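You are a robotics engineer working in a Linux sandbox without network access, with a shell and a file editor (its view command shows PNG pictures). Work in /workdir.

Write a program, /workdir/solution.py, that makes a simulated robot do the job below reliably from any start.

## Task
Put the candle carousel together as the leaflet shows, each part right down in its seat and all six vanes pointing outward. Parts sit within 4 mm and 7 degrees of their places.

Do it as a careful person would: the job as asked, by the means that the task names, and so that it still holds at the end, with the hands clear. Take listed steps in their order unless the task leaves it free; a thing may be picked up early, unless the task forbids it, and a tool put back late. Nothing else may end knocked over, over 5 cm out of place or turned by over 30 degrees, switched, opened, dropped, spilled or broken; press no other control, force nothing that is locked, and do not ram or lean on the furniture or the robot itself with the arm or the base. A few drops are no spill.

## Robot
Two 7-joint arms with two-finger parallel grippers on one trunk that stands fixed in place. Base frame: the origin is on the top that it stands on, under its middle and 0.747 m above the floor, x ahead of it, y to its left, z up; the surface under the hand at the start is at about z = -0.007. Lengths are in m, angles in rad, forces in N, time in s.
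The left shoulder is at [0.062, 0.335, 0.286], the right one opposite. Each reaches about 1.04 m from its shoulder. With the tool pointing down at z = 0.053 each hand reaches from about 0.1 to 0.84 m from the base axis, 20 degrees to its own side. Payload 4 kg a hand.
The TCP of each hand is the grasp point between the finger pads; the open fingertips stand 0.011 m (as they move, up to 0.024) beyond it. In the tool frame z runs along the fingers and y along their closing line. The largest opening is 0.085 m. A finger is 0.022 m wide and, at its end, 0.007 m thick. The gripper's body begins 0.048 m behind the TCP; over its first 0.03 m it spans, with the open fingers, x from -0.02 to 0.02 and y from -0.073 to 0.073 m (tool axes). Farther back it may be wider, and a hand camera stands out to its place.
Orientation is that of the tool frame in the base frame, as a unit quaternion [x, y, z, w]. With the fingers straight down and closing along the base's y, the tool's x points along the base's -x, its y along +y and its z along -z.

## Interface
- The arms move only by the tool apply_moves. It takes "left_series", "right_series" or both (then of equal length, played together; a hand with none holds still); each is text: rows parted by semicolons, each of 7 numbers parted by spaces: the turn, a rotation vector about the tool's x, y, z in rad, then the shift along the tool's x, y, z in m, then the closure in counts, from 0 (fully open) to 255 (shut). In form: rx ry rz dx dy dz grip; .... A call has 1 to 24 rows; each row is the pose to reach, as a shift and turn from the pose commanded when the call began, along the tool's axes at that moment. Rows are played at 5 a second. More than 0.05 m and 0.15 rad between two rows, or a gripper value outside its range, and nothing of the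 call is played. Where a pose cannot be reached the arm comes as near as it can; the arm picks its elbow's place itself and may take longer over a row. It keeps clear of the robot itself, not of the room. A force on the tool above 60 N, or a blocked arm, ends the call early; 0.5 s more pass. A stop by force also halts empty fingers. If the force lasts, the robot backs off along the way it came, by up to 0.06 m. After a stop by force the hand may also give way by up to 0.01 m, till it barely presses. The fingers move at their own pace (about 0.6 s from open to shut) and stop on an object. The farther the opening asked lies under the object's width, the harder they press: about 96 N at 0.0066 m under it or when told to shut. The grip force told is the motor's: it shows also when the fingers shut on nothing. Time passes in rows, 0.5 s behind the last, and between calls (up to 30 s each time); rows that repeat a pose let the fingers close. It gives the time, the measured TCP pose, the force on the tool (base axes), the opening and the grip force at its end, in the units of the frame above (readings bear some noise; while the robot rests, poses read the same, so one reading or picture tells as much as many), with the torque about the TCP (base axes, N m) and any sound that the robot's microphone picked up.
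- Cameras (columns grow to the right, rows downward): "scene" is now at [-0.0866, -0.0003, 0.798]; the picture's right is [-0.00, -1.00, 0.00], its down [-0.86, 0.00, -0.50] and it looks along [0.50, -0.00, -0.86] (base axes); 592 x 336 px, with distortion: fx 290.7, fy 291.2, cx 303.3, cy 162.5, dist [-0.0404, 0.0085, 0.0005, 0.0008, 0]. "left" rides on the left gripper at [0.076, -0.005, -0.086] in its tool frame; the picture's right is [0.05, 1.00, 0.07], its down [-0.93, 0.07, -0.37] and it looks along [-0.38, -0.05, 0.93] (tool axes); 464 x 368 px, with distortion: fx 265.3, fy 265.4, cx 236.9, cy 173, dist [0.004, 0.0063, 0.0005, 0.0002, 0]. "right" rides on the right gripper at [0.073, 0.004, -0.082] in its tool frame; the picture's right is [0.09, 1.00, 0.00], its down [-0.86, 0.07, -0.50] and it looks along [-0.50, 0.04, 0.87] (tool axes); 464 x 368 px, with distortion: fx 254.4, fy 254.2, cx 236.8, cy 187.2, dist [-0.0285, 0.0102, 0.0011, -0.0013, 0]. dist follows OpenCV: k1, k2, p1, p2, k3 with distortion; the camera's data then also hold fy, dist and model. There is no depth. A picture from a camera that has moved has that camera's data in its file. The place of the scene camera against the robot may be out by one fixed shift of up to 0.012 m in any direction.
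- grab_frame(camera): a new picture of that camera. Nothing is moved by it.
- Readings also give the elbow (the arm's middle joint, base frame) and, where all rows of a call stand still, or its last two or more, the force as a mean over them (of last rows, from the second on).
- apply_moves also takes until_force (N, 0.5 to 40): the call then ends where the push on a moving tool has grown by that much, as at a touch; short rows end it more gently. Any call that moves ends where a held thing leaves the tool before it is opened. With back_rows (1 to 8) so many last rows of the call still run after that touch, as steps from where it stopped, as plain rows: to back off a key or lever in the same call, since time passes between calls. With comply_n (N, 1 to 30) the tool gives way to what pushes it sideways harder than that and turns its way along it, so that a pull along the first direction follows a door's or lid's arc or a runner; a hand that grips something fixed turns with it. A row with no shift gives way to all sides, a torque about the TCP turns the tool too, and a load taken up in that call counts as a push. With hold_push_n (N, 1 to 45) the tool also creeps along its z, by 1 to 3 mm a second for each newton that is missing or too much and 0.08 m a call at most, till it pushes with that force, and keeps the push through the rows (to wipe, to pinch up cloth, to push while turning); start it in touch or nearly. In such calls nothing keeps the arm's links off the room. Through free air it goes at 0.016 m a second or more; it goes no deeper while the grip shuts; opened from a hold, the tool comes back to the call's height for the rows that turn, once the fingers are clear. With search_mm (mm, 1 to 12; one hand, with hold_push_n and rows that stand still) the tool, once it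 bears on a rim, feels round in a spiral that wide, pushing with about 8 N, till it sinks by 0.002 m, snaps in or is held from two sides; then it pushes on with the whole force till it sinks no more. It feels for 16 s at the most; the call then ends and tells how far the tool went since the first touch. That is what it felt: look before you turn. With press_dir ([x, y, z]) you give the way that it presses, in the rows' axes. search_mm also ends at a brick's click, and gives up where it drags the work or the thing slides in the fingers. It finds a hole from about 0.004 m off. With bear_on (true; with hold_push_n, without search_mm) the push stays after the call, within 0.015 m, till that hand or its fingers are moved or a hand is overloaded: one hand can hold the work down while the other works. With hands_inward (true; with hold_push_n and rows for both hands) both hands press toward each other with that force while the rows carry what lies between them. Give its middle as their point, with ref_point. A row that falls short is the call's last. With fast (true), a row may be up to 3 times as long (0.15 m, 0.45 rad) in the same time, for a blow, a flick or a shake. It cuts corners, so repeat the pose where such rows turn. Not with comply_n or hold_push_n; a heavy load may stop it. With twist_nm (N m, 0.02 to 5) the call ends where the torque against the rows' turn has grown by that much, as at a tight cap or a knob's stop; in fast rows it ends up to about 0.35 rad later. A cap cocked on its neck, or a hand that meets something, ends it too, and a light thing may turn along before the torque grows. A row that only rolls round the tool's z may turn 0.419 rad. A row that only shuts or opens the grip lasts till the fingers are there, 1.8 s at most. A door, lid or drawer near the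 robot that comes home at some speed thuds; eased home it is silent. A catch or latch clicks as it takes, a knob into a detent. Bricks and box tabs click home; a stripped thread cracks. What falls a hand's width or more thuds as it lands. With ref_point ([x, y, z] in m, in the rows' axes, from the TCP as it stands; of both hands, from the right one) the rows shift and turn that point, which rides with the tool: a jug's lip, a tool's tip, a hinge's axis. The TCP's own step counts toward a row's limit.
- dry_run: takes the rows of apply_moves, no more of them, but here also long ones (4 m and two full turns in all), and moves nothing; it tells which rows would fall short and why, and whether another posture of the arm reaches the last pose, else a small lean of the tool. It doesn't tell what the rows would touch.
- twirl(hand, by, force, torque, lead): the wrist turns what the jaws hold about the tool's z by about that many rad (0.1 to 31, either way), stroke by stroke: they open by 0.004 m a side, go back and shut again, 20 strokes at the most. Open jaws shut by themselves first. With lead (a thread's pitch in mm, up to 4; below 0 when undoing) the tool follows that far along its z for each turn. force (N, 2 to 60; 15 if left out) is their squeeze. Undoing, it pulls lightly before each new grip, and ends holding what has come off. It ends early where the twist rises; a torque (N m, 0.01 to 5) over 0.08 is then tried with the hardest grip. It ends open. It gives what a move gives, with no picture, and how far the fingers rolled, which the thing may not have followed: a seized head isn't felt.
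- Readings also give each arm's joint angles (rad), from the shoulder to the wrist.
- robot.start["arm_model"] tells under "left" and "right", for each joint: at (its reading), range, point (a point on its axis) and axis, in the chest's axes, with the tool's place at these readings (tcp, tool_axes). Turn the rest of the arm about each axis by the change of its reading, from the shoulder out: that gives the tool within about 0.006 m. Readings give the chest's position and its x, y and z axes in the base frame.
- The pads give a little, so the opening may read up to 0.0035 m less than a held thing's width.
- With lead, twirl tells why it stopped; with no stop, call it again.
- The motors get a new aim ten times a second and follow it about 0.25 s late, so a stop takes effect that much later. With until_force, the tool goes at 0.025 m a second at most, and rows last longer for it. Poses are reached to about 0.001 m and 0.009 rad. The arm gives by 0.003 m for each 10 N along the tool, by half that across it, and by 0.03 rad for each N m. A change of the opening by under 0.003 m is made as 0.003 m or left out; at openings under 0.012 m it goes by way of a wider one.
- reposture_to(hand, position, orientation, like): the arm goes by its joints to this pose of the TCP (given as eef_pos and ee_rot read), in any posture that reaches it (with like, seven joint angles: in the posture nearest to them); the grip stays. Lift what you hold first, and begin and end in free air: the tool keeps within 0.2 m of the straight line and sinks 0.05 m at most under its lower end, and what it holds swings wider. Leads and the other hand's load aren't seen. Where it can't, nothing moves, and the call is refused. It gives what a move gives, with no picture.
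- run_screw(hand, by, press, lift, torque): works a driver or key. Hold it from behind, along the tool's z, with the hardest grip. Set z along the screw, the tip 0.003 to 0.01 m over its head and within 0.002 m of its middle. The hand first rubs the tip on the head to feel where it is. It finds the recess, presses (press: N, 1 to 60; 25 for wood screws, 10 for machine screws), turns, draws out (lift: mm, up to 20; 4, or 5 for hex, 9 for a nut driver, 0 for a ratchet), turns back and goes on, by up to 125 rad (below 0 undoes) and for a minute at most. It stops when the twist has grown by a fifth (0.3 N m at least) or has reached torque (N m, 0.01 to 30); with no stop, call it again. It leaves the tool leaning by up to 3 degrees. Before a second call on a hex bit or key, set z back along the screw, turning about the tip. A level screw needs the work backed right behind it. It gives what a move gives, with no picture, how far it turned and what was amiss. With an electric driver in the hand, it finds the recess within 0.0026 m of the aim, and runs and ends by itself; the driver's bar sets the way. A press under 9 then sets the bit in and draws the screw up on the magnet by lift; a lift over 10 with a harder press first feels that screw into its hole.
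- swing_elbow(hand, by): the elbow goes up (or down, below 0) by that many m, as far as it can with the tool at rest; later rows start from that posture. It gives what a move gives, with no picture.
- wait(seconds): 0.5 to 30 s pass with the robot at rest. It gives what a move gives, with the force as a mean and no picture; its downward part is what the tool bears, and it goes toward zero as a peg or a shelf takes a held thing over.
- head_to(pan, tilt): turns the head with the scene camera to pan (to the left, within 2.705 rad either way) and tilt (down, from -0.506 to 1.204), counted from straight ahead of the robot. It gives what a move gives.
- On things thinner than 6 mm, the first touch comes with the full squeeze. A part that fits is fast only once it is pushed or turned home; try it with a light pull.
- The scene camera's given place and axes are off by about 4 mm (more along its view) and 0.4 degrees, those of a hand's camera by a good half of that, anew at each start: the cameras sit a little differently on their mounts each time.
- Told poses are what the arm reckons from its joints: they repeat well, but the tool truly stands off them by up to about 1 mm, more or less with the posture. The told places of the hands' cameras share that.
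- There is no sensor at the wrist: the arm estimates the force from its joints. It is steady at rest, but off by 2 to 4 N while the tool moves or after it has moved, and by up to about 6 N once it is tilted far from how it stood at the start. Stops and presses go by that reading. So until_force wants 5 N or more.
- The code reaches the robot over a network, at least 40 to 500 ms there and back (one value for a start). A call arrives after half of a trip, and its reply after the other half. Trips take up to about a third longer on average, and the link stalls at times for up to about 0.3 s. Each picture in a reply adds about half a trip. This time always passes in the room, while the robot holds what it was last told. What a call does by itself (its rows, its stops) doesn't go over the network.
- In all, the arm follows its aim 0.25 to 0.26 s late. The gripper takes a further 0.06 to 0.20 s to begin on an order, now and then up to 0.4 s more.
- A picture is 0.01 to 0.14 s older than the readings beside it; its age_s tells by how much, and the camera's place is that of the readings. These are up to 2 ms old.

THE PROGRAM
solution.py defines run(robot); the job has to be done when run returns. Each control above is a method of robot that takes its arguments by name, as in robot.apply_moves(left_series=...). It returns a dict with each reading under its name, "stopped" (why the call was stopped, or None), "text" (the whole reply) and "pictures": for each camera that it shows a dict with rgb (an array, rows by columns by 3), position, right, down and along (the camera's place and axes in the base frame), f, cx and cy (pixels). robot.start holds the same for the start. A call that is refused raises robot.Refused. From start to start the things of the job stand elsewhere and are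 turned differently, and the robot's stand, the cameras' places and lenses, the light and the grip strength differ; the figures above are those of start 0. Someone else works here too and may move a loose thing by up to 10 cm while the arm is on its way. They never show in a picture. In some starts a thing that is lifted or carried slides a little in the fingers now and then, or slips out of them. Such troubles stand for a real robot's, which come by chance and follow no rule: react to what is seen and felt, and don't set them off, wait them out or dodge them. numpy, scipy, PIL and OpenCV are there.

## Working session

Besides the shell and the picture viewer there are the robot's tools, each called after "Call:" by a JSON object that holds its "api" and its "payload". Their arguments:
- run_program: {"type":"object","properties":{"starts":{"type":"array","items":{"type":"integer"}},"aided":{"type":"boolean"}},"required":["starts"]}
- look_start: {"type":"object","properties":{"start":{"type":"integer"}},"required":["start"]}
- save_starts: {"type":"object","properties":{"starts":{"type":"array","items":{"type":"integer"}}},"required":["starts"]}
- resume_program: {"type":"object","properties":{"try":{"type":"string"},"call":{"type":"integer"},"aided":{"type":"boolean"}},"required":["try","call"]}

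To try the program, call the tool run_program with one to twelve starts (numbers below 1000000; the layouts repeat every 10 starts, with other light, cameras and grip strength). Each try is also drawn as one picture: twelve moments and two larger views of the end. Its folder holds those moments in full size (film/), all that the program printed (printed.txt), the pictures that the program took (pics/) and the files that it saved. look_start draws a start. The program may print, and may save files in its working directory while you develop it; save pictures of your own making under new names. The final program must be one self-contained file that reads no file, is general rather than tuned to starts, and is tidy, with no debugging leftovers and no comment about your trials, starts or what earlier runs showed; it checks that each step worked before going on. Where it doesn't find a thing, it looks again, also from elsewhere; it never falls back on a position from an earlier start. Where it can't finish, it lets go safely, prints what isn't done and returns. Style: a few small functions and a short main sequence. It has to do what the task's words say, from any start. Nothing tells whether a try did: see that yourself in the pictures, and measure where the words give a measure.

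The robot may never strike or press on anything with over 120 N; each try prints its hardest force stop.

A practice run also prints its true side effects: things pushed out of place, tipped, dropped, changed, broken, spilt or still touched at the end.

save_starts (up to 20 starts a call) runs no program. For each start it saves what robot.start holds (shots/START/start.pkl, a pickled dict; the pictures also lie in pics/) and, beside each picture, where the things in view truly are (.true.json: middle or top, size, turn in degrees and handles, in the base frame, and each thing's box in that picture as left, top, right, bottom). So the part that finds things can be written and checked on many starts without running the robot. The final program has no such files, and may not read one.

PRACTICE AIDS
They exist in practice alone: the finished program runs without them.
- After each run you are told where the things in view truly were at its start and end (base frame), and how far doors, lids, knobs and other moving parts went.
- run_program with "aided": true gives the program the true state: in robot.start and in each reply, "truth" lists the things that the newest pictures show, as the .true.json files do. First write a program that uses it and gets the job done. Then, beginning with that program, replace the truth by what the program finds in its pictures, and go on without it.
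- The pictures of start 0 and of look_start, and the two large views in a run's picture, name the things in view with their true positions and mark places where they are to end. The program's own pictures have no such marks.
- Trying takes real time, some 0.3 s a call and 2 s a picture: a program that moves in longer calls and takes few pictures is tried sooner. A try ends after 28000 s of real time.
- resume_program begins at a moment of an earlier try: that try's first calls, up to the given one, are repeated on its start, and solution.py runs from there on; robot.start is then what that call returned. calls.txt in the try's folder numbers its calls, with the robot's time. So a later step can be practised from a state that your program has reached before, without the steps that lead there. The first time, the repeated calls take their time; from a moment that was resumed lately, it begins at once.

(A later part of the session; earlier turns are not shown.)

```bash
cd /workdir && ls && ls src dev && wc -l src/* && cat src/10_geom.py src/20_models.py
```

```text
build.py
dev
pics
runs
shots
solution.py
src
start0
v
dev:
L.sh
brief.py
cal.pkl
cal1.py
cal2.py
cal3.py
cal4.py
cal5.py
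cal6.py
col.py
d.py
det.py
h1.py
kin.py
lib0.py
mont.py
mount1.pkl
mount21.pkl
rect.py
rest.py
shapefit.py
show.py
slides.py
stats.py
sub.py
tail.py
trk.py
trk2.py
tv.py
yaws.py

src:
10_geom.py
20_models.py
30_vision.py
40_search.py
50_arm.py
60_plan.py
70_job.py
  190 src/10_geom.py
   94 src/20_models.py
  166 src/30_vision.py
  111 src/40_search.py
  108 src/50_arm.py
   76 src/60_plan.py
  351 src/70_job.py
 1096 total
"""Assembles the candle carousel with the right hand, guided by that hand's camera.

Every part has a solid model. Parts are found by colour and shape, measured by fitting the
model's outline to the pictures, and seated by a guarded push whose depth is checked.
"""
import collections
import contextlib
import functools
import itertools

import cv2
import numpy as np
from scipy import ndimage
from scipy.spatial import ConvexHull
from scipy.spatial.transform import Rotation

MM = 0.001
UP = np.array([0.0, 0.0, 1.0])


class Trouble(Exception):
    """A step did not work."""


# ---------------------------------------------------------------- geometry

def unit(v):
    return v / (np.linalg.norm(v, axis=-1, keepdims=True) + 1e-12)


def pose(at=(0, 0, 0), turn=(0, 0, 0)):
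    T = np.eye(4)
    T[:3, :3], T[:3, 3] = cv2.Rodrigues(np.array(turn, float))[0], at
    return T


def yawed(angle, at=(0, 0, 0)):
    return pose(at, (0, 0, angle))


def placings(places, turns):
    """A stack of poses: every turn about the vertical at every place."""
    poses = np.repeat([yawed(a) for a in turns], len(places), 0)
    poses[:, :3, 3] = np.tile(places, (len(turns), 1))
    return poses


def inv(T):
    return np.linalg.inv(T)


def moved(T, points):
    """Points as carried by one pose, or by each of a stack of poses."""
    if T.ndim == 3:
        return points @ T[:, :3, :3].transpose(0, 2, 1) + T[:, None, :3, 3]
    return points @ T[:3, :3].T + T[:3, 3]


def raised(T, height):
    return pose(UP * height) @ T


def turn_of(T):
    return Rotation.from_matrix(T[:3, :3]).as_rotvec()


def yaw_of(T):
    return np.arctan2(T[1, 0], T[0, 0])


def aligning(a, b):
    """The shortest turn that takes direction a to direction b."""
    axis = np.cross(a, b) + [1e-9, 0, 0]
    return pose(turn=axis / np.linalg.norm(axis) * np.arctan2(np.linalg.norm(axis), np.dot(a, b)))


def around(count):
    return np.arange(count) * 2 * np.pi / count


def ring(radius, z, x=0.0, y=0.0, sides=24, phase=0.0):
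    a = around(sides) + phase
    return np.c_[x + radius * np.cos(a), y + radius * np.sin(a), np.full(sides, z)]


def lathe(*profile, **where):
    """Corners of a convex body of revolution, from (z, radius) pairs."""
    return np.vstack([ring(r, z, **where) for z, r in profile])


def box(xs, ys, zs):
    return np.array(list(itertools.product(xs, ys, zs)), float)


class Shape:
    """A union of convex solids with hole rims drawn on it; given in mm, kept in m."""

    def __init__(self, solids, rims=(), lower_rims=()):
        self.solids = [np.asarray(s) * MM for s in solids]
        self.corners = np.vstack(self.solids)
        hulls = [ConvexHull(s) for s in self.solids]
        planes = [np.unique(h.equations.round(7), axis=0) for h in hulls]
        self.planes = np.vstack(planes)
        self.firsts = np.cumsum([0] + [len(p) for p in planes[:-1]])
        edges = [(*np.delete(h.points[h.simplices[i]], k, 0), h.equations[i, :3], h.equations[j, :3])
                 for h in hulls for (i, k), j in np.ndenumerate(h.neighbors)
                 if i < j and h.equations[i, :3] @ h.equations[j, :3] < 0.9999]
        for loops, face in ((rims, UP), (lower_rims, -UP)):
            edges += [(a * MM, b * MM, face, face) for r in loops for a, b in zip(r, np.roll(r, 1, 0))]
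        marks = []
        for a, b, one, other in edges:
            count = max(1, round(np.linalg.norm(b - a) / (1.5 * MM)))
            marks += [(a + (b - a) * (k + 0.5) / count, unit(b - a), one, other) for k in range(count)]
        self.marks, self.along, self.one, self.other = np.array(marks).transpose(1, 0, 2)
        bend = (self.one * self.other).sum(1)
        self.sharp = (bend < 0.5) | (bend > 0.99999)

    @functools.lru_cache(None)
    def cloud(self, near, far):
        """Points spread over the layer between two distances from the surface."""
        points = np.random.default_rng(0).uniform(self.corners.min(0) - far, self.corners.max(0) + far, (8000, 3))
        distance = self.distance(points)
        return points[(near < distance) & (distance < far)][:600]

    @functools.lru_cache(None)
    def skin(self, spacing):
        """Points all over the surface."""
        points = []
        for a, b, c in (solid[face] for solid in self.solids for face in ConvexHull(solid).simplices):
            n = 1 + int(np.linalg.norm([b - a, c - b, a - c], axis=1).max() / spacing)
            points += [a + (i * (b - a) + j * (c - a)) / n for i in range(n + 1) for j in range(n + 1 - i)]
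        apart = np.unique(np.round(np.array(points) / spacing), axis=0, return_index=True)[1]
        return np.vstack([self.corners, np.array(points)[apart]])

    def distance(self, points):
        """A lower bound of each point's distance from the shape, negative inside."""
        d = points @ self.planes[:, :3].T + self.planes[:, 3]
        return np.maximum.reduceat(d, self.firsts, axis=1).min(1)

    def hides(self, points, eye):
        """Whether the shape lies between each point and the eye."""
        at_point = points @ self.planes[:, :3].T + self.planes[:, 3] + 0.1 * MM
        slope = self.planes[:, :3] @ eye + self.planes[:, 3] - at_point + 1e-12
        cut = -at_point / slope
        enter = np.maximum.reduceat(np.where(slope < 0, cut, 0), self.firsts, axis=1)
        leave = np.minimum.reduceat(np.where(slope > 0, cut, 1), self.firsts, axis=1)
        return (np.maximum(enter, 0) < np.minimum(leave, 1)).any(1)

    def outline(self, eye):
        """Indices of the marks that show as edges from the eye."""
        sight = eye - self.marks
        one, other = (self.one * sight).sum(1) > 0, (self.other * sight).sum(1) > 0
        picked = np.flatnonzero((one != other) | (one & self.sharp))
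        return picked[~self.hides(self.marks[picked], eye)]


class Body:
    """A shape of some size at a pose in the base frame."""

    def __init__(self, shape, T, size=1.0, name=""):
        self.shape, self.T, self.size, self.name = shape, T, size, name

    @property
    def at(self):
        return self.T[:3, 3]

    @property
    def top(self):
        return self.world(self.shape.corners)[:, 2].max()

    @property
    def middle(self):
        return self.world(self.shape.cloud(-1, 0).mean(0))

    def posed(self, T):
        return Body(self.shape, T, self.size, self.name)

    def local(self, points):
        return (points - self.at) @ self.T[:3, :3] / self.size

    def world(self, points):
        return moved(self.T, points * self.size)

    def distance(self, points):
        return self.shape.distance(self.local(points)) * self.size

    def hides(self, points, eye):
        return self.shape.hides(self.local(points), self.local(eye))


# ---------------------------------------------------------------- the parts (mm)

SOCKETS = [(74.8, 0), (-74.8, 0)]
CUPS = [(38.39 * a, 66.49 * b) for a in (1, -1) for b in (1, -1)]
PEGS = [(31.55, 0), (-31.55, 0)]
SLOTS = (np.arange(6) - 2.5) * 53.74


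def turned(*pieces):
    return [lathe(*profile) for profile in pieces]


def base_shape():
    solids = [lathe((0, 103.56), (16.1, 103.56), sides=6), lathe((14, 9.6), (19.8, 9.6)),
              lathe((14, 3), (40, 3), (41, 2), sides=12)]
    solids += [lathe((14, 14.57), (30.6, 14.57), x=x, y=y) for x, y in SOCKETS]
    solids += [lathe((14, r), (z, r), x=x, y=y) for x, y in CUPS for z, r in ((31.4, 9.75), (19.1, 16.4))]
    return Shape(solids, [ring(10.42, 30.6, *s) for s in SOCKETS] + [ring(6.9, 31.4, *c) for c in CUPS])


def hub_shape():
    hole = ring(4.15 * 2 ** 0.5, 24.8, x=19.18, sides=4, phase=np.pi / 4)
    return Shape([lathe((0, 32.1), (24.8, 32.1), sides=6, phase=np.pi / 6)],
                 [ring(4.08, 24.8, sides=16)] + [moved(yawed(a), hole) for a in around(6)])


def vane_shape():
    blade = np.vstack([box([x], (-w, w), (-1.2, 1.2)) for x, w in ((27.9, 8.5), (88.2, 22.1), (99.7, 16.2))])
    return Shape([box((-4.8, 30.5), (-4.8, 4.8), (0, 11.3)), box((-3.85, 3.85), (-3.85, 3.85), (-14.7, 2)),
                  moved(pose((0, 0, 5.65), (0.436, 0, 0)), blade)])


PEG_SOLIDS = [lathe((7.5, 2.9), (15.8, 2.9), (17.2, 1.9), x=x, sides=12) for x, _ in PEGS]
SHAPES = {
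    "base": base_shape(), "hub": hub_shape(), "vane": vane_shape(), "pegs": Shape(PEG_SOLIDS),
    "turntable": Shape([lathe((0, 48.2), (7.6, 48.2), sides=48)] + PEG_SOLIDS
                       + turned([(6, 7.7), (28.2, 7.7), (33.2, 5.75)], [(28, 5.75), (135, 5.75)],
                                [(133, 3.85), (150.3, 3.85), (152.3, 2.6)])),
    "fir": Shape(turned([(0, 12), (13, 12)], [(12, 13.4), (25.5, 6.8)], [(25, 10.6), (39, 4.5)],
                        [(38.5, 8.8), (59.5, 0.3)])),
    "snowman": Shape(turned([(0, 12.3), (12.5, 12.3)], [(12, 4), (15.5, 8.6), (20.5, 11.4), (26.5, 11.4), (31.5, 8.6), (35, 4)],
                            [(34, 4), (38, 7.5), (41.5, 8.2), (47, 6.2)], [(46.5, 9), (48, 9)], [(47, 5.7), (56.7, 5.7)])),
    "candle": Shape(turned([(0, 5.8), (1, 6.4), (62, 6.4), (65, 4), (66.5, 0.5)])),
    "post": Shape(turned([(0, 7.8), (2, 9.3), (23, 9.3), (27.5, 6.6)], [(27, 6.6), (32, 8.6), (37.5, 6.3)],
                         [(37, 6.3), (65, 7.9), (80, 7.7), (99, 5.8)], [(98.5, 5.8), (105, 8.2), (114.5, 8.3)],
                         [(113, 3.35), (127, 3.35), (128.6, 2.2)])),
    "beam": Shape([box((-90.2, 90.2), (-12.5, 12.5), (0, 11.1))],
                  [ring(6.3, 11.1)] + [ring(4.12, 11.1, *s, sides=16) for s in SOCKETS]),
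    "rack": Shape([box((-15.1, 32.6), (-153.6, 153.6), (0, 7.2))]
                  + [box((-8.6, 8.6), (y - 8.6, y + 8.6), (5, 22.2)) for y in SLOTS]),
    "leaflet": Shape([np.vstack([box((-12, 0), (-210, 210), [0]), box((-160, -148), (-210, 210), [255])])]),
}

# Colour, number, rotational symmetry, the least score of a match, and the directions that can point down at rest.
Kind = collections.namedtuple("Kind", "colour count symmetry least downs")
KINDS = {
    "robot": Kind("white", 0, 1, 0, []),
    "base": Kind("wood", 1, 2, 0.15, [-UP]),
    "leaflet": Kind("white", 1, 1, 0.08, [-UP]),
    "turntable": Kind("pale", 1, 36, 0.25, [-UP, (0.95, 0, 0.3)]),
    "vane": Kind("pale", 6, 1, 0.22, [(0.05, 0, -1), (0.2, 0.41, -0.89), (0.08, -0.42, 0.9), (-0.16, 0.98, -0.07)]),
    "rack": Kind("wood", 1, 1, 0.15, [-UP]),
    "beam": Kind("wood", 1, 2, 0.25, [-UP, (0, 1, 0)]),
    "hub": Kind("wood", 1, 6, 0.25, [-UP, (1, 0, 0)]),
    "candle": Kind("red", 4, 36, 0.12, [-UP, (1, 0, 0)]),
    "post": Kind("wood", 2, 36, 0.18, [-UP, (1, 0, 0.01)]),
    "fir": Kind("green", 1, 36, 0.05, [-UP, (0.98, 0, 0.17)]),
    "snowman": Kind("white", 1, 36, 0.18, [-UP, (1, 0, 0.06)]),
}


def fingertip(gap):
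    """How far the fingertips stand beyond the TCP at this opening."""
    return (24 - 13 * (gap / 0.085) ** 2) * MM


@functools.lru_cache(None)
def hand_shape(gap_mm, camera=False):
    g, tip = gap_mm / 2, fingertip(gap_mm * MM) / MM
    joint = np.array([62 + g / 6, -64 - g / 2])
    finger = [np.vstack([box((-11.5, 11.5), (g, g + 7), (tip - 39, tip)), box((-8, 8), [g + 14], (tip - 39, tip - 5))]),
              np.vstack([box((-19.5, 19.5), (g, g + 15), (tip - 37, tip - 48)), box((-20, 20), (4, 21), [-85])]),
              np.vstack([box((-8, 8), (g + 10, g + 32), [tip - 43]), box((-8, 8), [joint[0] + 4], joint[1] + [-7, 7])])]
    palm = np.vstack([box((-15, 15), (-24, 24), [-48]), box((-16, 16), (-43, 43), (-75, -100))])
    return Shape([s * [1, side, 1] for s in finger for side in (1, -1)]
                 + [palm, lathe((-97, 40), (-330, 50), sides=12), box((-60, -25), (-20, 20), (-82, -122))]
                 + [box((35, 75), (-12, 12), (-100, -170)), box((60, 108), (-25, 25), (-72, -115))] * camera)


def fixtures():
    """The robot's own trunk and arm bases."""
    trunk = Shape([lathe((0, 56), (120, 56)), box((-60, 90), (-38, 38), (90, 190)), box((-120, 15), (-35, 35), (190, 700))])
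    stand = Shape([lathe((0, 52), (340, 52))])
    return [Body(trunk, pose(), name="robot")] + [Body(stand, pose((0.06, y, 0)), name="robot") for y in (0.33, -0.33)]
```

```bash
cd /workdir && cat src/30_vision.py src/40_search.py
```

```text
# ---------------------------------------------------------------- measuring by outlines

FAINT = 0.04


def camera_pose(picture):
    axes = np.array([picture["right"], picture["down"], picture["along"]]).T
    return pose(picture["position"], Rotation.from_matrix(axes).as_rotvec())


class View:
    """A picture of the hand's camera. `mount` corrects the camera's stated pose."""

    def __init__(self, picture, mount, hand):
        self.rgb, self.stated, self.mount, self.hand = picture["rgb"], camera_pose(picture), mount, hand
        self.focal = np.array([picture["f"], picture.get("fy", picture["f"])])
        self.centre = np.array([picture["cx"], picture["cy"]])
        self.dist = picture.get("dist", np.zeros(5))
        mix = np.float32([[0.3, 0.5, 0.2], [0.6, 0, -0.6], [0.35, -0.7, 0.35]])
        fine = cv2.resize(np.float32(self.rgb) @ mix.T, None, fx=2, fy=2, interpolation=cv2.INTER_CUBIC)
        fine = cv2.GaussianBlur(fine, (0, 0), 1.0)
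        gx, gy = (cv2.Sobel(fine, -1, *d, scale=0.25) for d in ((1, 0), (0, 1)))
        light = cv2.GaussianBlur(fine[..., 0], (0, 0), 10) + 40
        self.slopes = np.dstack([(a * b).sum(2) / light ** 2 for a, b in ((gx, gx), (gx, gy), (gy, gy))])

    @property
    def T(self):
        return self.stated @ self.mount

    @property
    def eye(self):
        return self.T[:3, 3]

    def project(self, points):
        q = moved(inv(self.T), points)
        x, y = (np.clip(q[..., k] / np.maximum(q[..., 2], 1e-4), -1.6, 1.6) for k in (0, 1))
        k1, k2, p1, p2 = self.dist[:4]
        r = x * x + y * y
        gain = 1 + k1 * r + k2 * r * r + 2 * (p1 * y + p2 * x)
        return np.stack([x * gain + p2 * r, y * gain + p1 * r], -1) * self.focal + self.centre

    def shows(self, points, others=()):
        """Which points lie in the picture with nothing in front of them."""
        uv = self.project(points)
        seen = ((uv > 3) & (uv < np.array(self.rgb.shape[1::-1]) - 4)).all(1)
        for body in (self.hand, *others):
            bounds = self.project(body.world(body.shape.corners))
            near = seen & ((uv > bounds.min(0)) & (uv < bounds.max(0))).all(1)
            if near.any():
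                seen[near] = ~body.hides(points[near], self.eye)
        return seen

    def cover(self, body, grow):
        """The pixels that a body takes up, with a border."""
        mask = np.zeros(self.rgb.shape[:2], np.uint8)
        for corners in map(body.world, body.shape.solids):
            if ((corners - self.eye) @ self.T[:3, 2]).min() > 0:
                cv2.fillConvexPoly(mask, cv2.convexHull(np.int32(self.project(corners).round())), 1)
        return cv2.dilate(mask, None, iterations=grow) > 0

    def outline(self, body, others=()):
        """A body's visible edge points, their normals in the picture and the pixels per metre."""
        index = body.shape.outline(body.local(self.eye))
        index = index[self.shows(body.world(body.shape.marks[index]), [b for b in others if b is not body])]
        points = body.world(body.shape.marks[index])
        gain = (self.project(points[:, None] + 1e-5 * np.eye(3)) - self.project(points)[:, None]) / 1e-5
        along = np.einsum("nk,nkj->nj", body.shape.along[index] @ body.T[:3, :3].T, gain)
        return points, unit(along[:, ::-1] * [1, -1]), gain

    def contrast(self, uv, normal):
        """Strength of the edges across `normal` (n, 2) at the pixels `uv` (n, m, 2)."""
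        xx, xy, yy = cv2.remap(self.slopes, np.float32(uv * 2 + 0.5), None, cv2.INTER_LINEAR).transpose(2, 0, 1)
        a, b = np.float32(normal.T[:, :, None])
        across = np.maximum(a * a * xx + 2 * a * b * xy + b * b * yy, 0)
        return np.maximum(np.sqrt(across) - np.sqrt(np.maximum(xx + yy - across, 0)), 0)

    def edginess(self, uv, normal):
        """For m placings `uv` (m, n, 2) of n outline points, how surely each lies on an edge (n, m)."""
        square = self.contrast(uv.swapaxes(0, 1), normal) ** 2
        return square / (square + FAINT ** 2)

    def nearest_edges(self, uv, normal, reach):
        """Distance in pixels from each point to the best edge along its normal, and its weight."""
        steps = np.arange(-reach - 0.5, reach + 0.6, 0.5)
        s = self.contrast(uv[:, None] + steps[:, None] * normal[:, None], normal)
        peaks = (s[:, 1:-1] > s[:, :-2]) & (s[:, 1:-1] >= s[:, 2:])
        best = (peaks * s[:, 1:-1] * np.exp(-2 * (steps[1:-1] / reach) ** 2)).argmax(1)
        before, top, after = (s[np.arange(len(s)), best + k] for k in range(3))
        shift = 0.25 * (after - before) / np.maximum(2 * top - before - after, 1e-6)
        return steps[best + 1] + np.clip(shift, -0.5, 0.5), peaks.any(1) * top ** 2 / (top ** 2 + FAINT ** 2)


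def fit(body, views, play, others=(), axes=None, reaches=(6, 4, 3, 2, 2), calibrate=False):
    """Moves the body until its outline lies on the edges in the views; gives the share that does.

    `play` tells how far it may be off: three shifts (mm) and three turns (degrees) in the frame
    `axes`. With `calibrate`, its size and the camera's mount are fitted as well.
    """
    axes = pose(body.at) if axes is None else axes
    spread = 1e-8 + np.r_[np.multiply(play[:3], MM), np.radians(play[3:]),
                          calibrate * np.array([0.05] + [3 * MM] * 3 + [0.006] * 3),
                          [0.3 * MM * (len(views) > 1)] * (3 * len(views))]
    state = np.zeros(len(spread))
    for reach in reaches:
        matrix, pull, support = np.diag(spread ** -2), -state / spread ** 2, [[0]]
        for k, view in enumerate(views):
            points, normal, gain = view.outline(body, others)
            if len(points) < 8:
                continue
            wobble = slice(13 + 3 * k, 16 + 3 * k)
            miss, weight = view.nearest_edges(view.project(points + state[wobble]), normal, reach)
            weight = weight / (1 + (miss / (0.4 * reach)) ** 2) ** 2
            g = np.einsum("nkj,nj->nk", gain, normal)
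            J = np.zeros((len(miss), len(spread)))
            J[:, :3], J[:, 3:6] = g @ axes[:3, :3], np.cross(points - axes[:3, 3], g) @ axes[:3, :3]
            J[:, 6], J[:, wobble] = ((points - body.at) * g).sum(1), g
            J[:, 7:10], J[:, 10:13] = -g @ view.T[:3, :3], np.cross(g, points - view.eye) @ view.T[:3, :3]
            matrix, pull = matrix + J.T @ (J * weight[:, None]), pull + J.T @ (weight * miss)
            support.append(weight)
        step = np.linalg.solve(matrix, pull)
        state += step
        body.T = axes @ pose(step[:3], step[3:6]) @ inv(axes) @ body.T
        if calibrate:
            body.size *= 1 + step[6]
            views[0].mount[:] = views[0].mount @ pose(step[7:10], step[10:13])
    return np.concatenate(support).mean()


def planar(axes, steps):
    """Motions in the plane of `axes`, from rows of two shifts (mm) and a turn (degrees)."""
    motions = np.tile(np.eye(4), (len(steps), 1, 1))
    motions[:, :3, :3] = Rotation.from_rotvec(np.radians(steps) * UP).as_matrix()
    motions[:, :2, 3] = steps[:, :2] * MM
    return axes @ motions @ inv(axes)


def nudged(body, view, others):
    """The body at the best of all poses nearby on the same level."""
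    points, normal, _ = (a[::1 + len(a) // 150] for a in view.outline(body, others))
    if not len(points):
        return body
    motions = planar(pose(body.at), box(range(-10, 11), range(-10, 11), range(-12, 13)))
    return body.posed(motions[view.edginess(view.project(moved(motions, points)), normal).sum(0).argmax()] @ body.T)


def track(part, first, view):
    """The pose of a held part that stood as `part` in the view `first` and may have slid between the pads."""
    points, normal, _ = (a[::1 + len(a) // 200] for a in first.outline(part))
    carry, side = view.hand.T @ inv(first.hand.T), view.hand.T[:3, 1]
    if len(points) < 20:
        return carry @ part.T
    miss, weight = first.nearest_edges(first.project(points), normal, 3)
    axes, down = view.hand.T @ pose(UP * 0.012), unit(side * side[2] - UP)
    axes[:3, :3] = np.c_[np.cross(down, side), down, side]

    def scores(steps):
        uv = view.project(moved(planar(axes, steps) @ carry, points)) + miss[:, None] * normal
        return weight @ view.edginess(uv, normal) / (weight @ weight + 1) - abs(steps) @ [0.01, 0.003, 0.01]

    slide = np.zeros(3)
    for steps in (box(range(-8, 9), range(-8, 19), range(-20, 21)), box(*[np.linspace(-1, 1, 11)] * 3)):
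        slide = slide + steps[scores(slide + steps).argmax()]
    if scores(slide[None])[0] < scores(box((-0.4, 0, 0.4), (-0.4, 0, 0.4), [0])).max() + 0.03:
        slide = np.zeros(3)
    dev_track(part, slide, scores(np.array([0 * slide, slide])))  # dev
    return planar(axes, slide[None])[0] @ carry @ part.T
# ---------------------------------------------------------------- finding by colour and shape

# log(red / green), log(blue / green) and a fifth of the log brightness, each less that of the grey gripper
COLOURS = {"table": [(-0.29, 0.12, 0.26), (-0.16, 0.22, 0.26), (-0.08, 0.28, 0.26), (-0.14, 0.08, 0.26),
                     (-0.14, 0.04, 0.02), (-0.05, 0.12, 0.02)],
           "green": [(-0.48, -0.35, 0.06)], "white": [(0.01, -0.02, 0.29), (0.01, -0.02, 0.14)],
           "red": [(0.9, 0.15, 0.09), (0.82, -0.28, 0.09), (1.3, 0.3, 0.12)],
           "pale": [(0.12, -0.21, 0.32), (0.08, -0.32, 0.22)], "wood": [(0.35, -0.28, 0.22), (0.34, -0.4, 0.1)]}


def tint(view, colour, known=()):
    """For each pixel, how surely it has the colour and how much it counts beside the known things."""
    logs = np.log(np.float32(view.rgb) + 10) @ np.float32([[1, 0, 1 / 15], [-1, -1, 1 / 15], [0, 1, 1 / 15]])
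    logs -= np.median(logs[ndimage.binary_erosion(view.cover(view.hand, 0), iterations=8)], 0)
    near = {name: np.min([cv2.subtract(logs, (*c, 0)) ** 2 @ np.ones(3, np.float32) for c in shades], 0) ** -2
            for name, shades in COLOURS.items()}
    sure = near[colour] / sum(near.values())
    weight = 1 - np.float32(view.cover(view.hand, 3))
    if colour == "white":
        weight *= np.clip((logs[..., 2] - 0.13) / 0.06, 0.1, 1)
    for body in known:
        cover = view.cover(body, 1)
        sure[cover] *= sure[cover] * (KINDS[body.name].colour != colour)
        weight[cover] *= 0.25 + 0.75 * sure[cover]
    return view, np.dstack([sure * weight, weight])


def sample(view, layers, points):
    """Mean of the layers over each row of points."""
    uv = np.rint(view.project(points)).astype(np.int32)
    height, width = layers.shape[:2]
    padded = np.pad(layers, ((1, 1), (1, 1), (0, 0)))
    return padded[np.clip(uv[..., 1], -1, height) + 1, np.clip(uv[..., 0], -1, width) + 1].mean(1)


def share(tints, points, unseen=0):
    """For each row of points, the share of the colour among what the views show there."""
    sure, seen = sum(sample(*t, points) for t in tints).T
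    return (sure + 0.3 * unseen) / (seen + 0.3)


def likeness(body, tints):
    """How fully the body's silhouettes have its colour, less how much of it lies around them."""
    sums = np.zeros((2, 2))
    for view, layers in tints:
        inside, near, far = (view.cover(body, grow) for grow in (0, 1, 5))
        sums += [layers[part].sum(0) / (part.sum() + 20) for part in (inside, far & ~near)]
    return sums[0, 0] / (sums[0, 1] + 0.1) - (sums[1, 0] + 0.1) / (sums[1, 1] + 0.1)


def table_spots(views, height):
    """Points 5 mm apart that cover the table top."""
    grid = np.dstack(np.meshgrid(np.arange(-0.1, 1.1, 5 * MM), np.arange(-0.8, 0.6, 5 * MM), height))
    blue = share([tint(v, "table") for v in views], grid.reshape(-1, 1, 3)).reshape(grid.shape[:2]) > 0.6
    labels, _ = ndimage.label(ndimage.binary_opening(blue, iterations=2))
    top = np.uint8(labels == 1 + np.bincount(labels.ravel(), minlength=2)[1:].argmax())
    return grid[cv2.fillConvexPoly(top, cv2.convexHull(cv2.findNonZero(top)), 1) > 0]


def rest_poses(name, size):
    """The ways a part can rest on the plane z = 0, with its middle over the origin."""
    for k, down in enumerate(KINDS[name].downs):
        T = aligning(unit(np.array(down)), -UP)
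        x, y, _ = moved(T, SHAPES[name].cloud(-1, 0)).mean(0)
        racked = 8.6 * MM * (name == "vane" and k == 0)
        yield pose(np.multiply((-x, -y, racked - moved(T, SHAPES[name].corners)[:, 2].min()), size)) @ T


def guesses(body, spots, tints, count):
    """The likeliest poses, apart from each other, of a body that rests as it does now."""
    width = max(2 * MM, 0.02 * np.ptp(body.shape.corners))
    core, rim = body.shape.cloud(-1, 0), body.shape.cloud(width, 3 * width)
    core, rim = body.world(core[:150]), body.world(rim[~body.shape.hides(rim, body.local(UP))][:150])

    def ranked(poses, points):
        score = share(tints, moved(poses, core[:points])) - 0.6 * share(tints, moved(poses, rim[:points]), 1)
        return poses[np.argsort(-score)]

    places = spots[share(tints, (spots + core.mean(0))[:, None]) > 0.25]
    turns = around(36)[:36 // KINDS[body.name].symmetry if body.T[2, 2] > 0.999 else 36]
    poses = placings(places[::1 + len(places) * len(turns) // 30000], turns)
    poses = ranked(ranked(poses, 12)[:2500], 80)
    nearby = placings(box(*[(-4, -2, 0, 2, 4)] * 2, [0]) * width / 2, np.radians([-6, -3, 0, 3, 6]))
    for _ in range(count):
        if len(poses):
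            yield ranked(poses[0] @ nearby, 150)[0] @ body.T
            poses = poses[np.linalg.norm(poses[:, :2, 3] - poses[0, :2, 3], axis=1) > 0.02]


def find(name, size, spots, views, known, count=1):
    """The best matches for a part among all that is not known yet."""
    tints, found = [tint(v, KINDS[name].colour, known) for v in views], []
    reaches = (10, 7) * (np.ptp(SHAPES[name].corners) > 0.17).item() + (5, 4, 3, 2)
    for rest in rest_poses(name, size):
        for T in guesses(Body(SHAPES[name], rest, size, name), spots, tints, count + 2 * (name != "base")):
            for turn in around(24)[:12 if name == "base" else 1]:
                body = Body(SHAPES[name], T @ yawed(turn), size, name)
                support = fit(body, views, (4, 4, 1, 0, 0, 5), known, reaches=reaches)
                body.dbg = (likeness(body, tints), support)  # dev
                found.append((likeness(body, tints) * support ** 0.5, body))
    best = []
    for score, body in sorted(found, key=lambda f: -f[0]):
        if score > KINDS[name].least and not any(overlap(body, other) for other in best + list(known)):
            best.append(body)
    print("found", name, *[f"{(b.at / MM).round()}{np.round(b.dbg, 2)}" for b in best[:count + 1]])  # dev
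    return best[:count]


def overlap(one, other):
    return (other.distance(one.world(one.shape.cloud(-1, 0))) < 2 * MM).mean() > 0.15 or (
        one.name == other.name and np.linalg.norm((one.middle - other.middle)[:2]) < 0.012)
```

```bash
cd /workdir && cat src/50_arm.py src/60_plan.py
```

```text
# ---------------------------------------------------------------- the arm

SHOULDER = np.array([0.06, -0.33, 0.286])
UPPER_ARM, FOREARM, WRIST_TO_TCP = 0.421, 0.314, 0.31
FINGERS_DOWN = pose(turn=(np.pi, 0, 0))


def wrist_of(poses):
    return poses[..., :3, 3] - WRIST_TO_TCP * poses[..., :3, 2] - SHOULDER


def within_reach(poses):
    """The poses, drawn in on their level as far as the arm needs it."""
    wrist, poses = wrist_of(poses), poses.copy()
    level, most = wrist * [1, 1, 0], np.sqrt(np.maximum(0.71 ** 2 - wrist[..., 2:] ** 2, 0.04))
    poses[..., :3, 3] -= unit(level) * np.maximum(np.linalg.norm(level, axis=-1, keepdims=True) - most, 0)
    return poses


def joints(poses):
    """For each tool pose, the joint angles that reach it with the elbow up."""
    wrist = wrist_of(poses)
    span, bearing = np.linalg.norm(wrist, axis=1), np.arctan2(wrist[:, 1], wrist[:, 0])
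    elbow = np.arccos(np.clip((span ** 2 - UPPER_ARM ** 2 - FOREARM ** 2) / (2 * UPPER_ARM * FOREARM), -1, 1))
    shoulder = np.arccos(wrist[:, 2] / span) - np.arctan2(np.sin(elbow), UPPER_ARM / FOREARM + np.cos(elbow))
    tool = Rotation.from_euler("ZY", np.c_[bearing, shoulder + elbow]).inv().as_matrix() @ poses[:, :3, :3]
    roll = np.arctan(tool[:, 1, 2] / (tool[:, 0, 2] + 1e-9))
    tool = Rotation.from_rotvec(-roll[:, None] * UP).as_matrix() @ tool
    bend, twist = np.arctan2(tool[:, 0, 2], tool[:, 2, 2]), np.arctan2(tool[:, 1, 0], -tool[:, 1, 1])
    return np.c_[bearing, shoulder, 0 * roll, elbow, -roll, bend, twist]


def strain(poses):
    """For each tool pose, a cost that grows steeply near the limits of the arm."""
    span, (bend, twist) = np.linalg.norm(wrist_of(poses), axis=1), abs(joints(poses)[:, 5:]).T
    excess = [(span - 0.7) / 0.012, (0.3 - span) / 0.02, (bend - 1.85) / 0.12, (twist - 2.8) / 0.2, twist / 8]
    return (np.maximum(excess, 0) ** 2).sum(0)


class Arm:
    """The right arm. `aim` is the pose commanded last, `T` the measured one."""

    def __init__(self, robot):
        self.robot, self.reply, self.closure, self.mount = robot, robot.start, 0, np.eye(4)
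        self.aim = self.T
        self.camera = inv(self.T) @ camera_pose(robot.start["pictures"]["right"])

    @property
    def T(self):
        return pose(self.reply["right_eef_pos"], Rotation.from_quat(self.reply["right_ee_rot"]).as_rotvec())

    @property
    def gap(self):
        return self.reply["right_finger_gap"]

    def look(self):
        picture = self.robot.grab_frame(camera="right")["pictures"]["right"]
        dev_picture(self, picture)  # dev
        return View(picture, self.mount, Body(hand_shape(round(self.gap / MM)), camera_pose(picture) @ inv(self.camera)))

    def follow(self, path, **options):
        """Plays poses as rows; gives the reason if the robot stopped on the way."""
        for first in range(0, len(path), 22):
            rows = [inv(self.aim) @ T for T in path[first:first + 22]]
            series = ";".join(" ".join(f"{v:.5f}" for v in (*turn_of(r), *r[:3, 3])) + f" {self.closure}" for r in rows)
            self.reply = self.robot.apply_moves(right_series=series, **options)
            self.aim = self.aim @ rows[-1]
            dev_move(self, options)  # dev
            if self.reply["stopped"]:
                self.aim = self.T
                return self.reply["stopped"]

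    def move(self, goal, step=0.04, **options):
        way = inv(self.aim) @ goal
        count = 1 + int(max(np.linalg.norm(way[:3, 3]) / step, np.linalg.norm(turn_of(way)) / 0.14))
        shares = np.arange(1, count + 1) / count
        return self.follow([self.aim @ pose(way[:3, 3] * k, turn_of(way) * k) for k in shares], **options)

    def swing(self, goal):
        """Goes through free air by the joints, into the posture with the elbow up."""
        try:
            self.reply = self.robot.reposture_to(
                hand="right", position=goal[:3, 3].tolist(), like=joints(goal[None])[0].clip(-3, 3).tolist(),
                orientation=Rotation.from_matrix(goal[:3, :3]).as_quat().tolist())
        except self.robot.Refused as refusal:
            print("REFUSED", refusal, joints(goal[None]))  # dev
            return self.move(goal)
        self.aim = self.T if self.reply["stopped"] else goal
        dev_move(self, "swing")  # dev
        return self.reply["stopped"]

    def jaws(self, gap):
        self.closure = int(np.clip(255 * (1 - gap / 0.0852), 0, 255))
        self.follow([self.aim])

    def aimed(self, eye, target):
        """The tool pose from which the camera looks at a target, with the picture's top outward."""
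        along = unit(np.subtract(target, eye))
        right = unit(np.cross(along, (eye - SHOULDER) * [1, 1, 0]))
        camera = pose(eye)
        camera[:3, :3] = np.c_[right, np.cross(along, right), along]
        return camera @ inv(self.camera)


def park_left_hand(robot):
    start = Rotation.from_quat(robot.start["left_ee_rot"])
    x, y, z = start.inv().apply(np.subtract((0.35, 0.55, 0.35), robot.start["left_eef_pos"]))
    robot.apply_moves(left_series=";".join(f"0 0 0 {x * k:.4f} {y * k:.4f} {z * k:.4f} 0" for k in np.linspace(0, 1, 20)))
# ---------------------------------------------------------------- choosing a grasp

# Where the pads take each part (mm), its width there, and how far the fingertips reach past that point.
Hold = collections.namedtuple("Hold", "point width reach")
HOLDS = {
    "turntable": [Hold((0, 0, 112), 11.5, 16), Hold((0, 0, 60), 11.5, 14)],
    "fir": [Hold((0, 0, 12), 26.5, 6), Hold((0, 0, 12), 26.5, 3.5)],
    "snowman": [Hold((0, 0, 12), 24.6, 6), Hold((0, 0, 12), 24.6, 3.5)],
    "candle": [Hold((0, 0, 42), 12.8, 16), Hold((0, 0, 42), 12.8, -3)],
    "post": [Hold((0, 0, 90), 17, 18), Hold((0, 0, 72), 16, 0)],
    "beam": [Hold((0, 0, 5.5), 25, 3.5)],
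    "hub": [Hold((0, 0, 14), 55.6, 9)],
    "vane": [Hold((13, 0, 5.6), 9.6, 3.6)],
}
Grasp = collections.namedtuple("Grasp", "cost tool hold")


def crowding(gap, poses, bodies, table):
    """For each tool pose, a cost for how near the hand comes to things on its way straight down."""
    def cells(points):
        return np.int32((points[..., :2] - poses[0, :2, 3]) / MM + 400.5)

    hand, cost = hand_shape(round(gap / MM), camera=True), np.zeros(len(poses))
    tall = [b for b in bodies if b.name in ("robot", "leaflet")]
    for body in tall:
        room = np.array([body.distance(points).min() for points in moved(poses, hand.skin(0.04))])
        cost += 8 * np.maximum(1 - room / 0.05, 0) ** 2 + 50 * (room < 0)
    tops = [np.full((800, 800), table + 2.2 * MM, np.float32)]
    solids = [b.world(s) for b in bodies for s in b.shape.solids if b not in tall]
    for corners in sorted(solids, key=lambda c: c[:, 2].max()):
        cv2.fillConvexPoly(tops[0], cv2.convexHull(cells(corners)), corners[:, 2].max())
    for grow in (2, 2, 4, 6, 10):
        tops.append(cv2.dilate(tops[-1], cv2.getStructuringElement(cv2.MORPH_ELLIPSE, (2 * grow + 1,) * 2)))
    tops = np.dstack(tops)
    for k, T in enumerate(poses):
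        points = moved(T, hand.skin(6 * MM))
        (x, y), z = cells(points).clip(0, 799).T, points[:, 2]
        headroom = np.minimum(0.2 * (z - z.min()) - 1.5 * MM, 8 * MM)
        cost[k] += ((z - headroom)[:, None] < tops[y, x]).any(0) @ [50, 3, 1.5, 0.8, 0.3, 0.1]
    return cost


def holds_on(part):
    """Ways to hold a part, as tool poses in its frame; upright ones and earlier holds cost less."""
    quarter = np.pi / 2 * (part.name == "hub")
    flips = (0, np.pi) if part.name == "vane" else (0,)
    for (rank, hold), flip, pitch in itertools.product(enumerate(HOLDS[part.name]), flips, np.radians(range(-60, 61, 10))):
        reach = hold.reach * MM - fingertip(hold.width * MM * part.size)
        tool = (yawed(np.pi + quarter + flip, np.multiply(hold.point, MM * part.size)) @ FINGERS_DOWN
                @ pose(turn=(0, pitch, 0)) @ pose(UP * reach))
        hand = Body(hand_shape(round(hold.width + 3), camera=True), tool)
        if min(hand.distance(part.shape.marks[::5] * part.size)) > 0 and min(hand.world(hand.shape.corners)[:, 2]) > MM:
            yield Grasp(1.5 * rank + flip + 2 * abs(pitch), tool, hold)


def choose_grasp(part, seats, bodies, table, failed):
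    """The grasp that is roomiest where the part lies and at one of the seats, and that seat."""
    grasps = list(holds_on(part))
    spins = placings([(0, 0, 0)], around(KINDS[part.name].symmetry))
    tools = np.array([spins @ g.tool for g in grasps])

    def costs(places, spare):
        poses = np.array([T @ tools for T in places]).swapaxes(0, 1).reshape(-1, 4, 4)
        gap = (grasps[0].hold.width + spare) * MM
        cost = crowding(gap, poses, [b for b in bodies if b is not part], table) + strain(poses)
        for T in failed:
            cost += 5 * np.exp(-(((poses - T) * [1, 1, 1, 20]) ** 2).sum((1, 2)))
        cost += 0.2 * (strain(raised(poses, 0.06)) + strain(within_reach(raised(poses, 0.18))))
        return cost.reshape(len(grasps), -1)

    taking, putting = costs([part.T], 16), costs(seats, 8)
    total = [g.cost for g in grasps] + taking.min(1) + putting.min(1)
    best = total.argmin()
    spin, (seat, turn) = taking[best].argmin(), divmod(putting[best].argmin(), len(spins))
    print("  plan", part.name, np.round([grasps[best].cost, taking[best].min(), putting[best].min()], 2))  # dev
    return Grasp(total[best], tools[best, spin], grasps[best].hold), seat, spins[turn] @ inv(spins[spin])
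```

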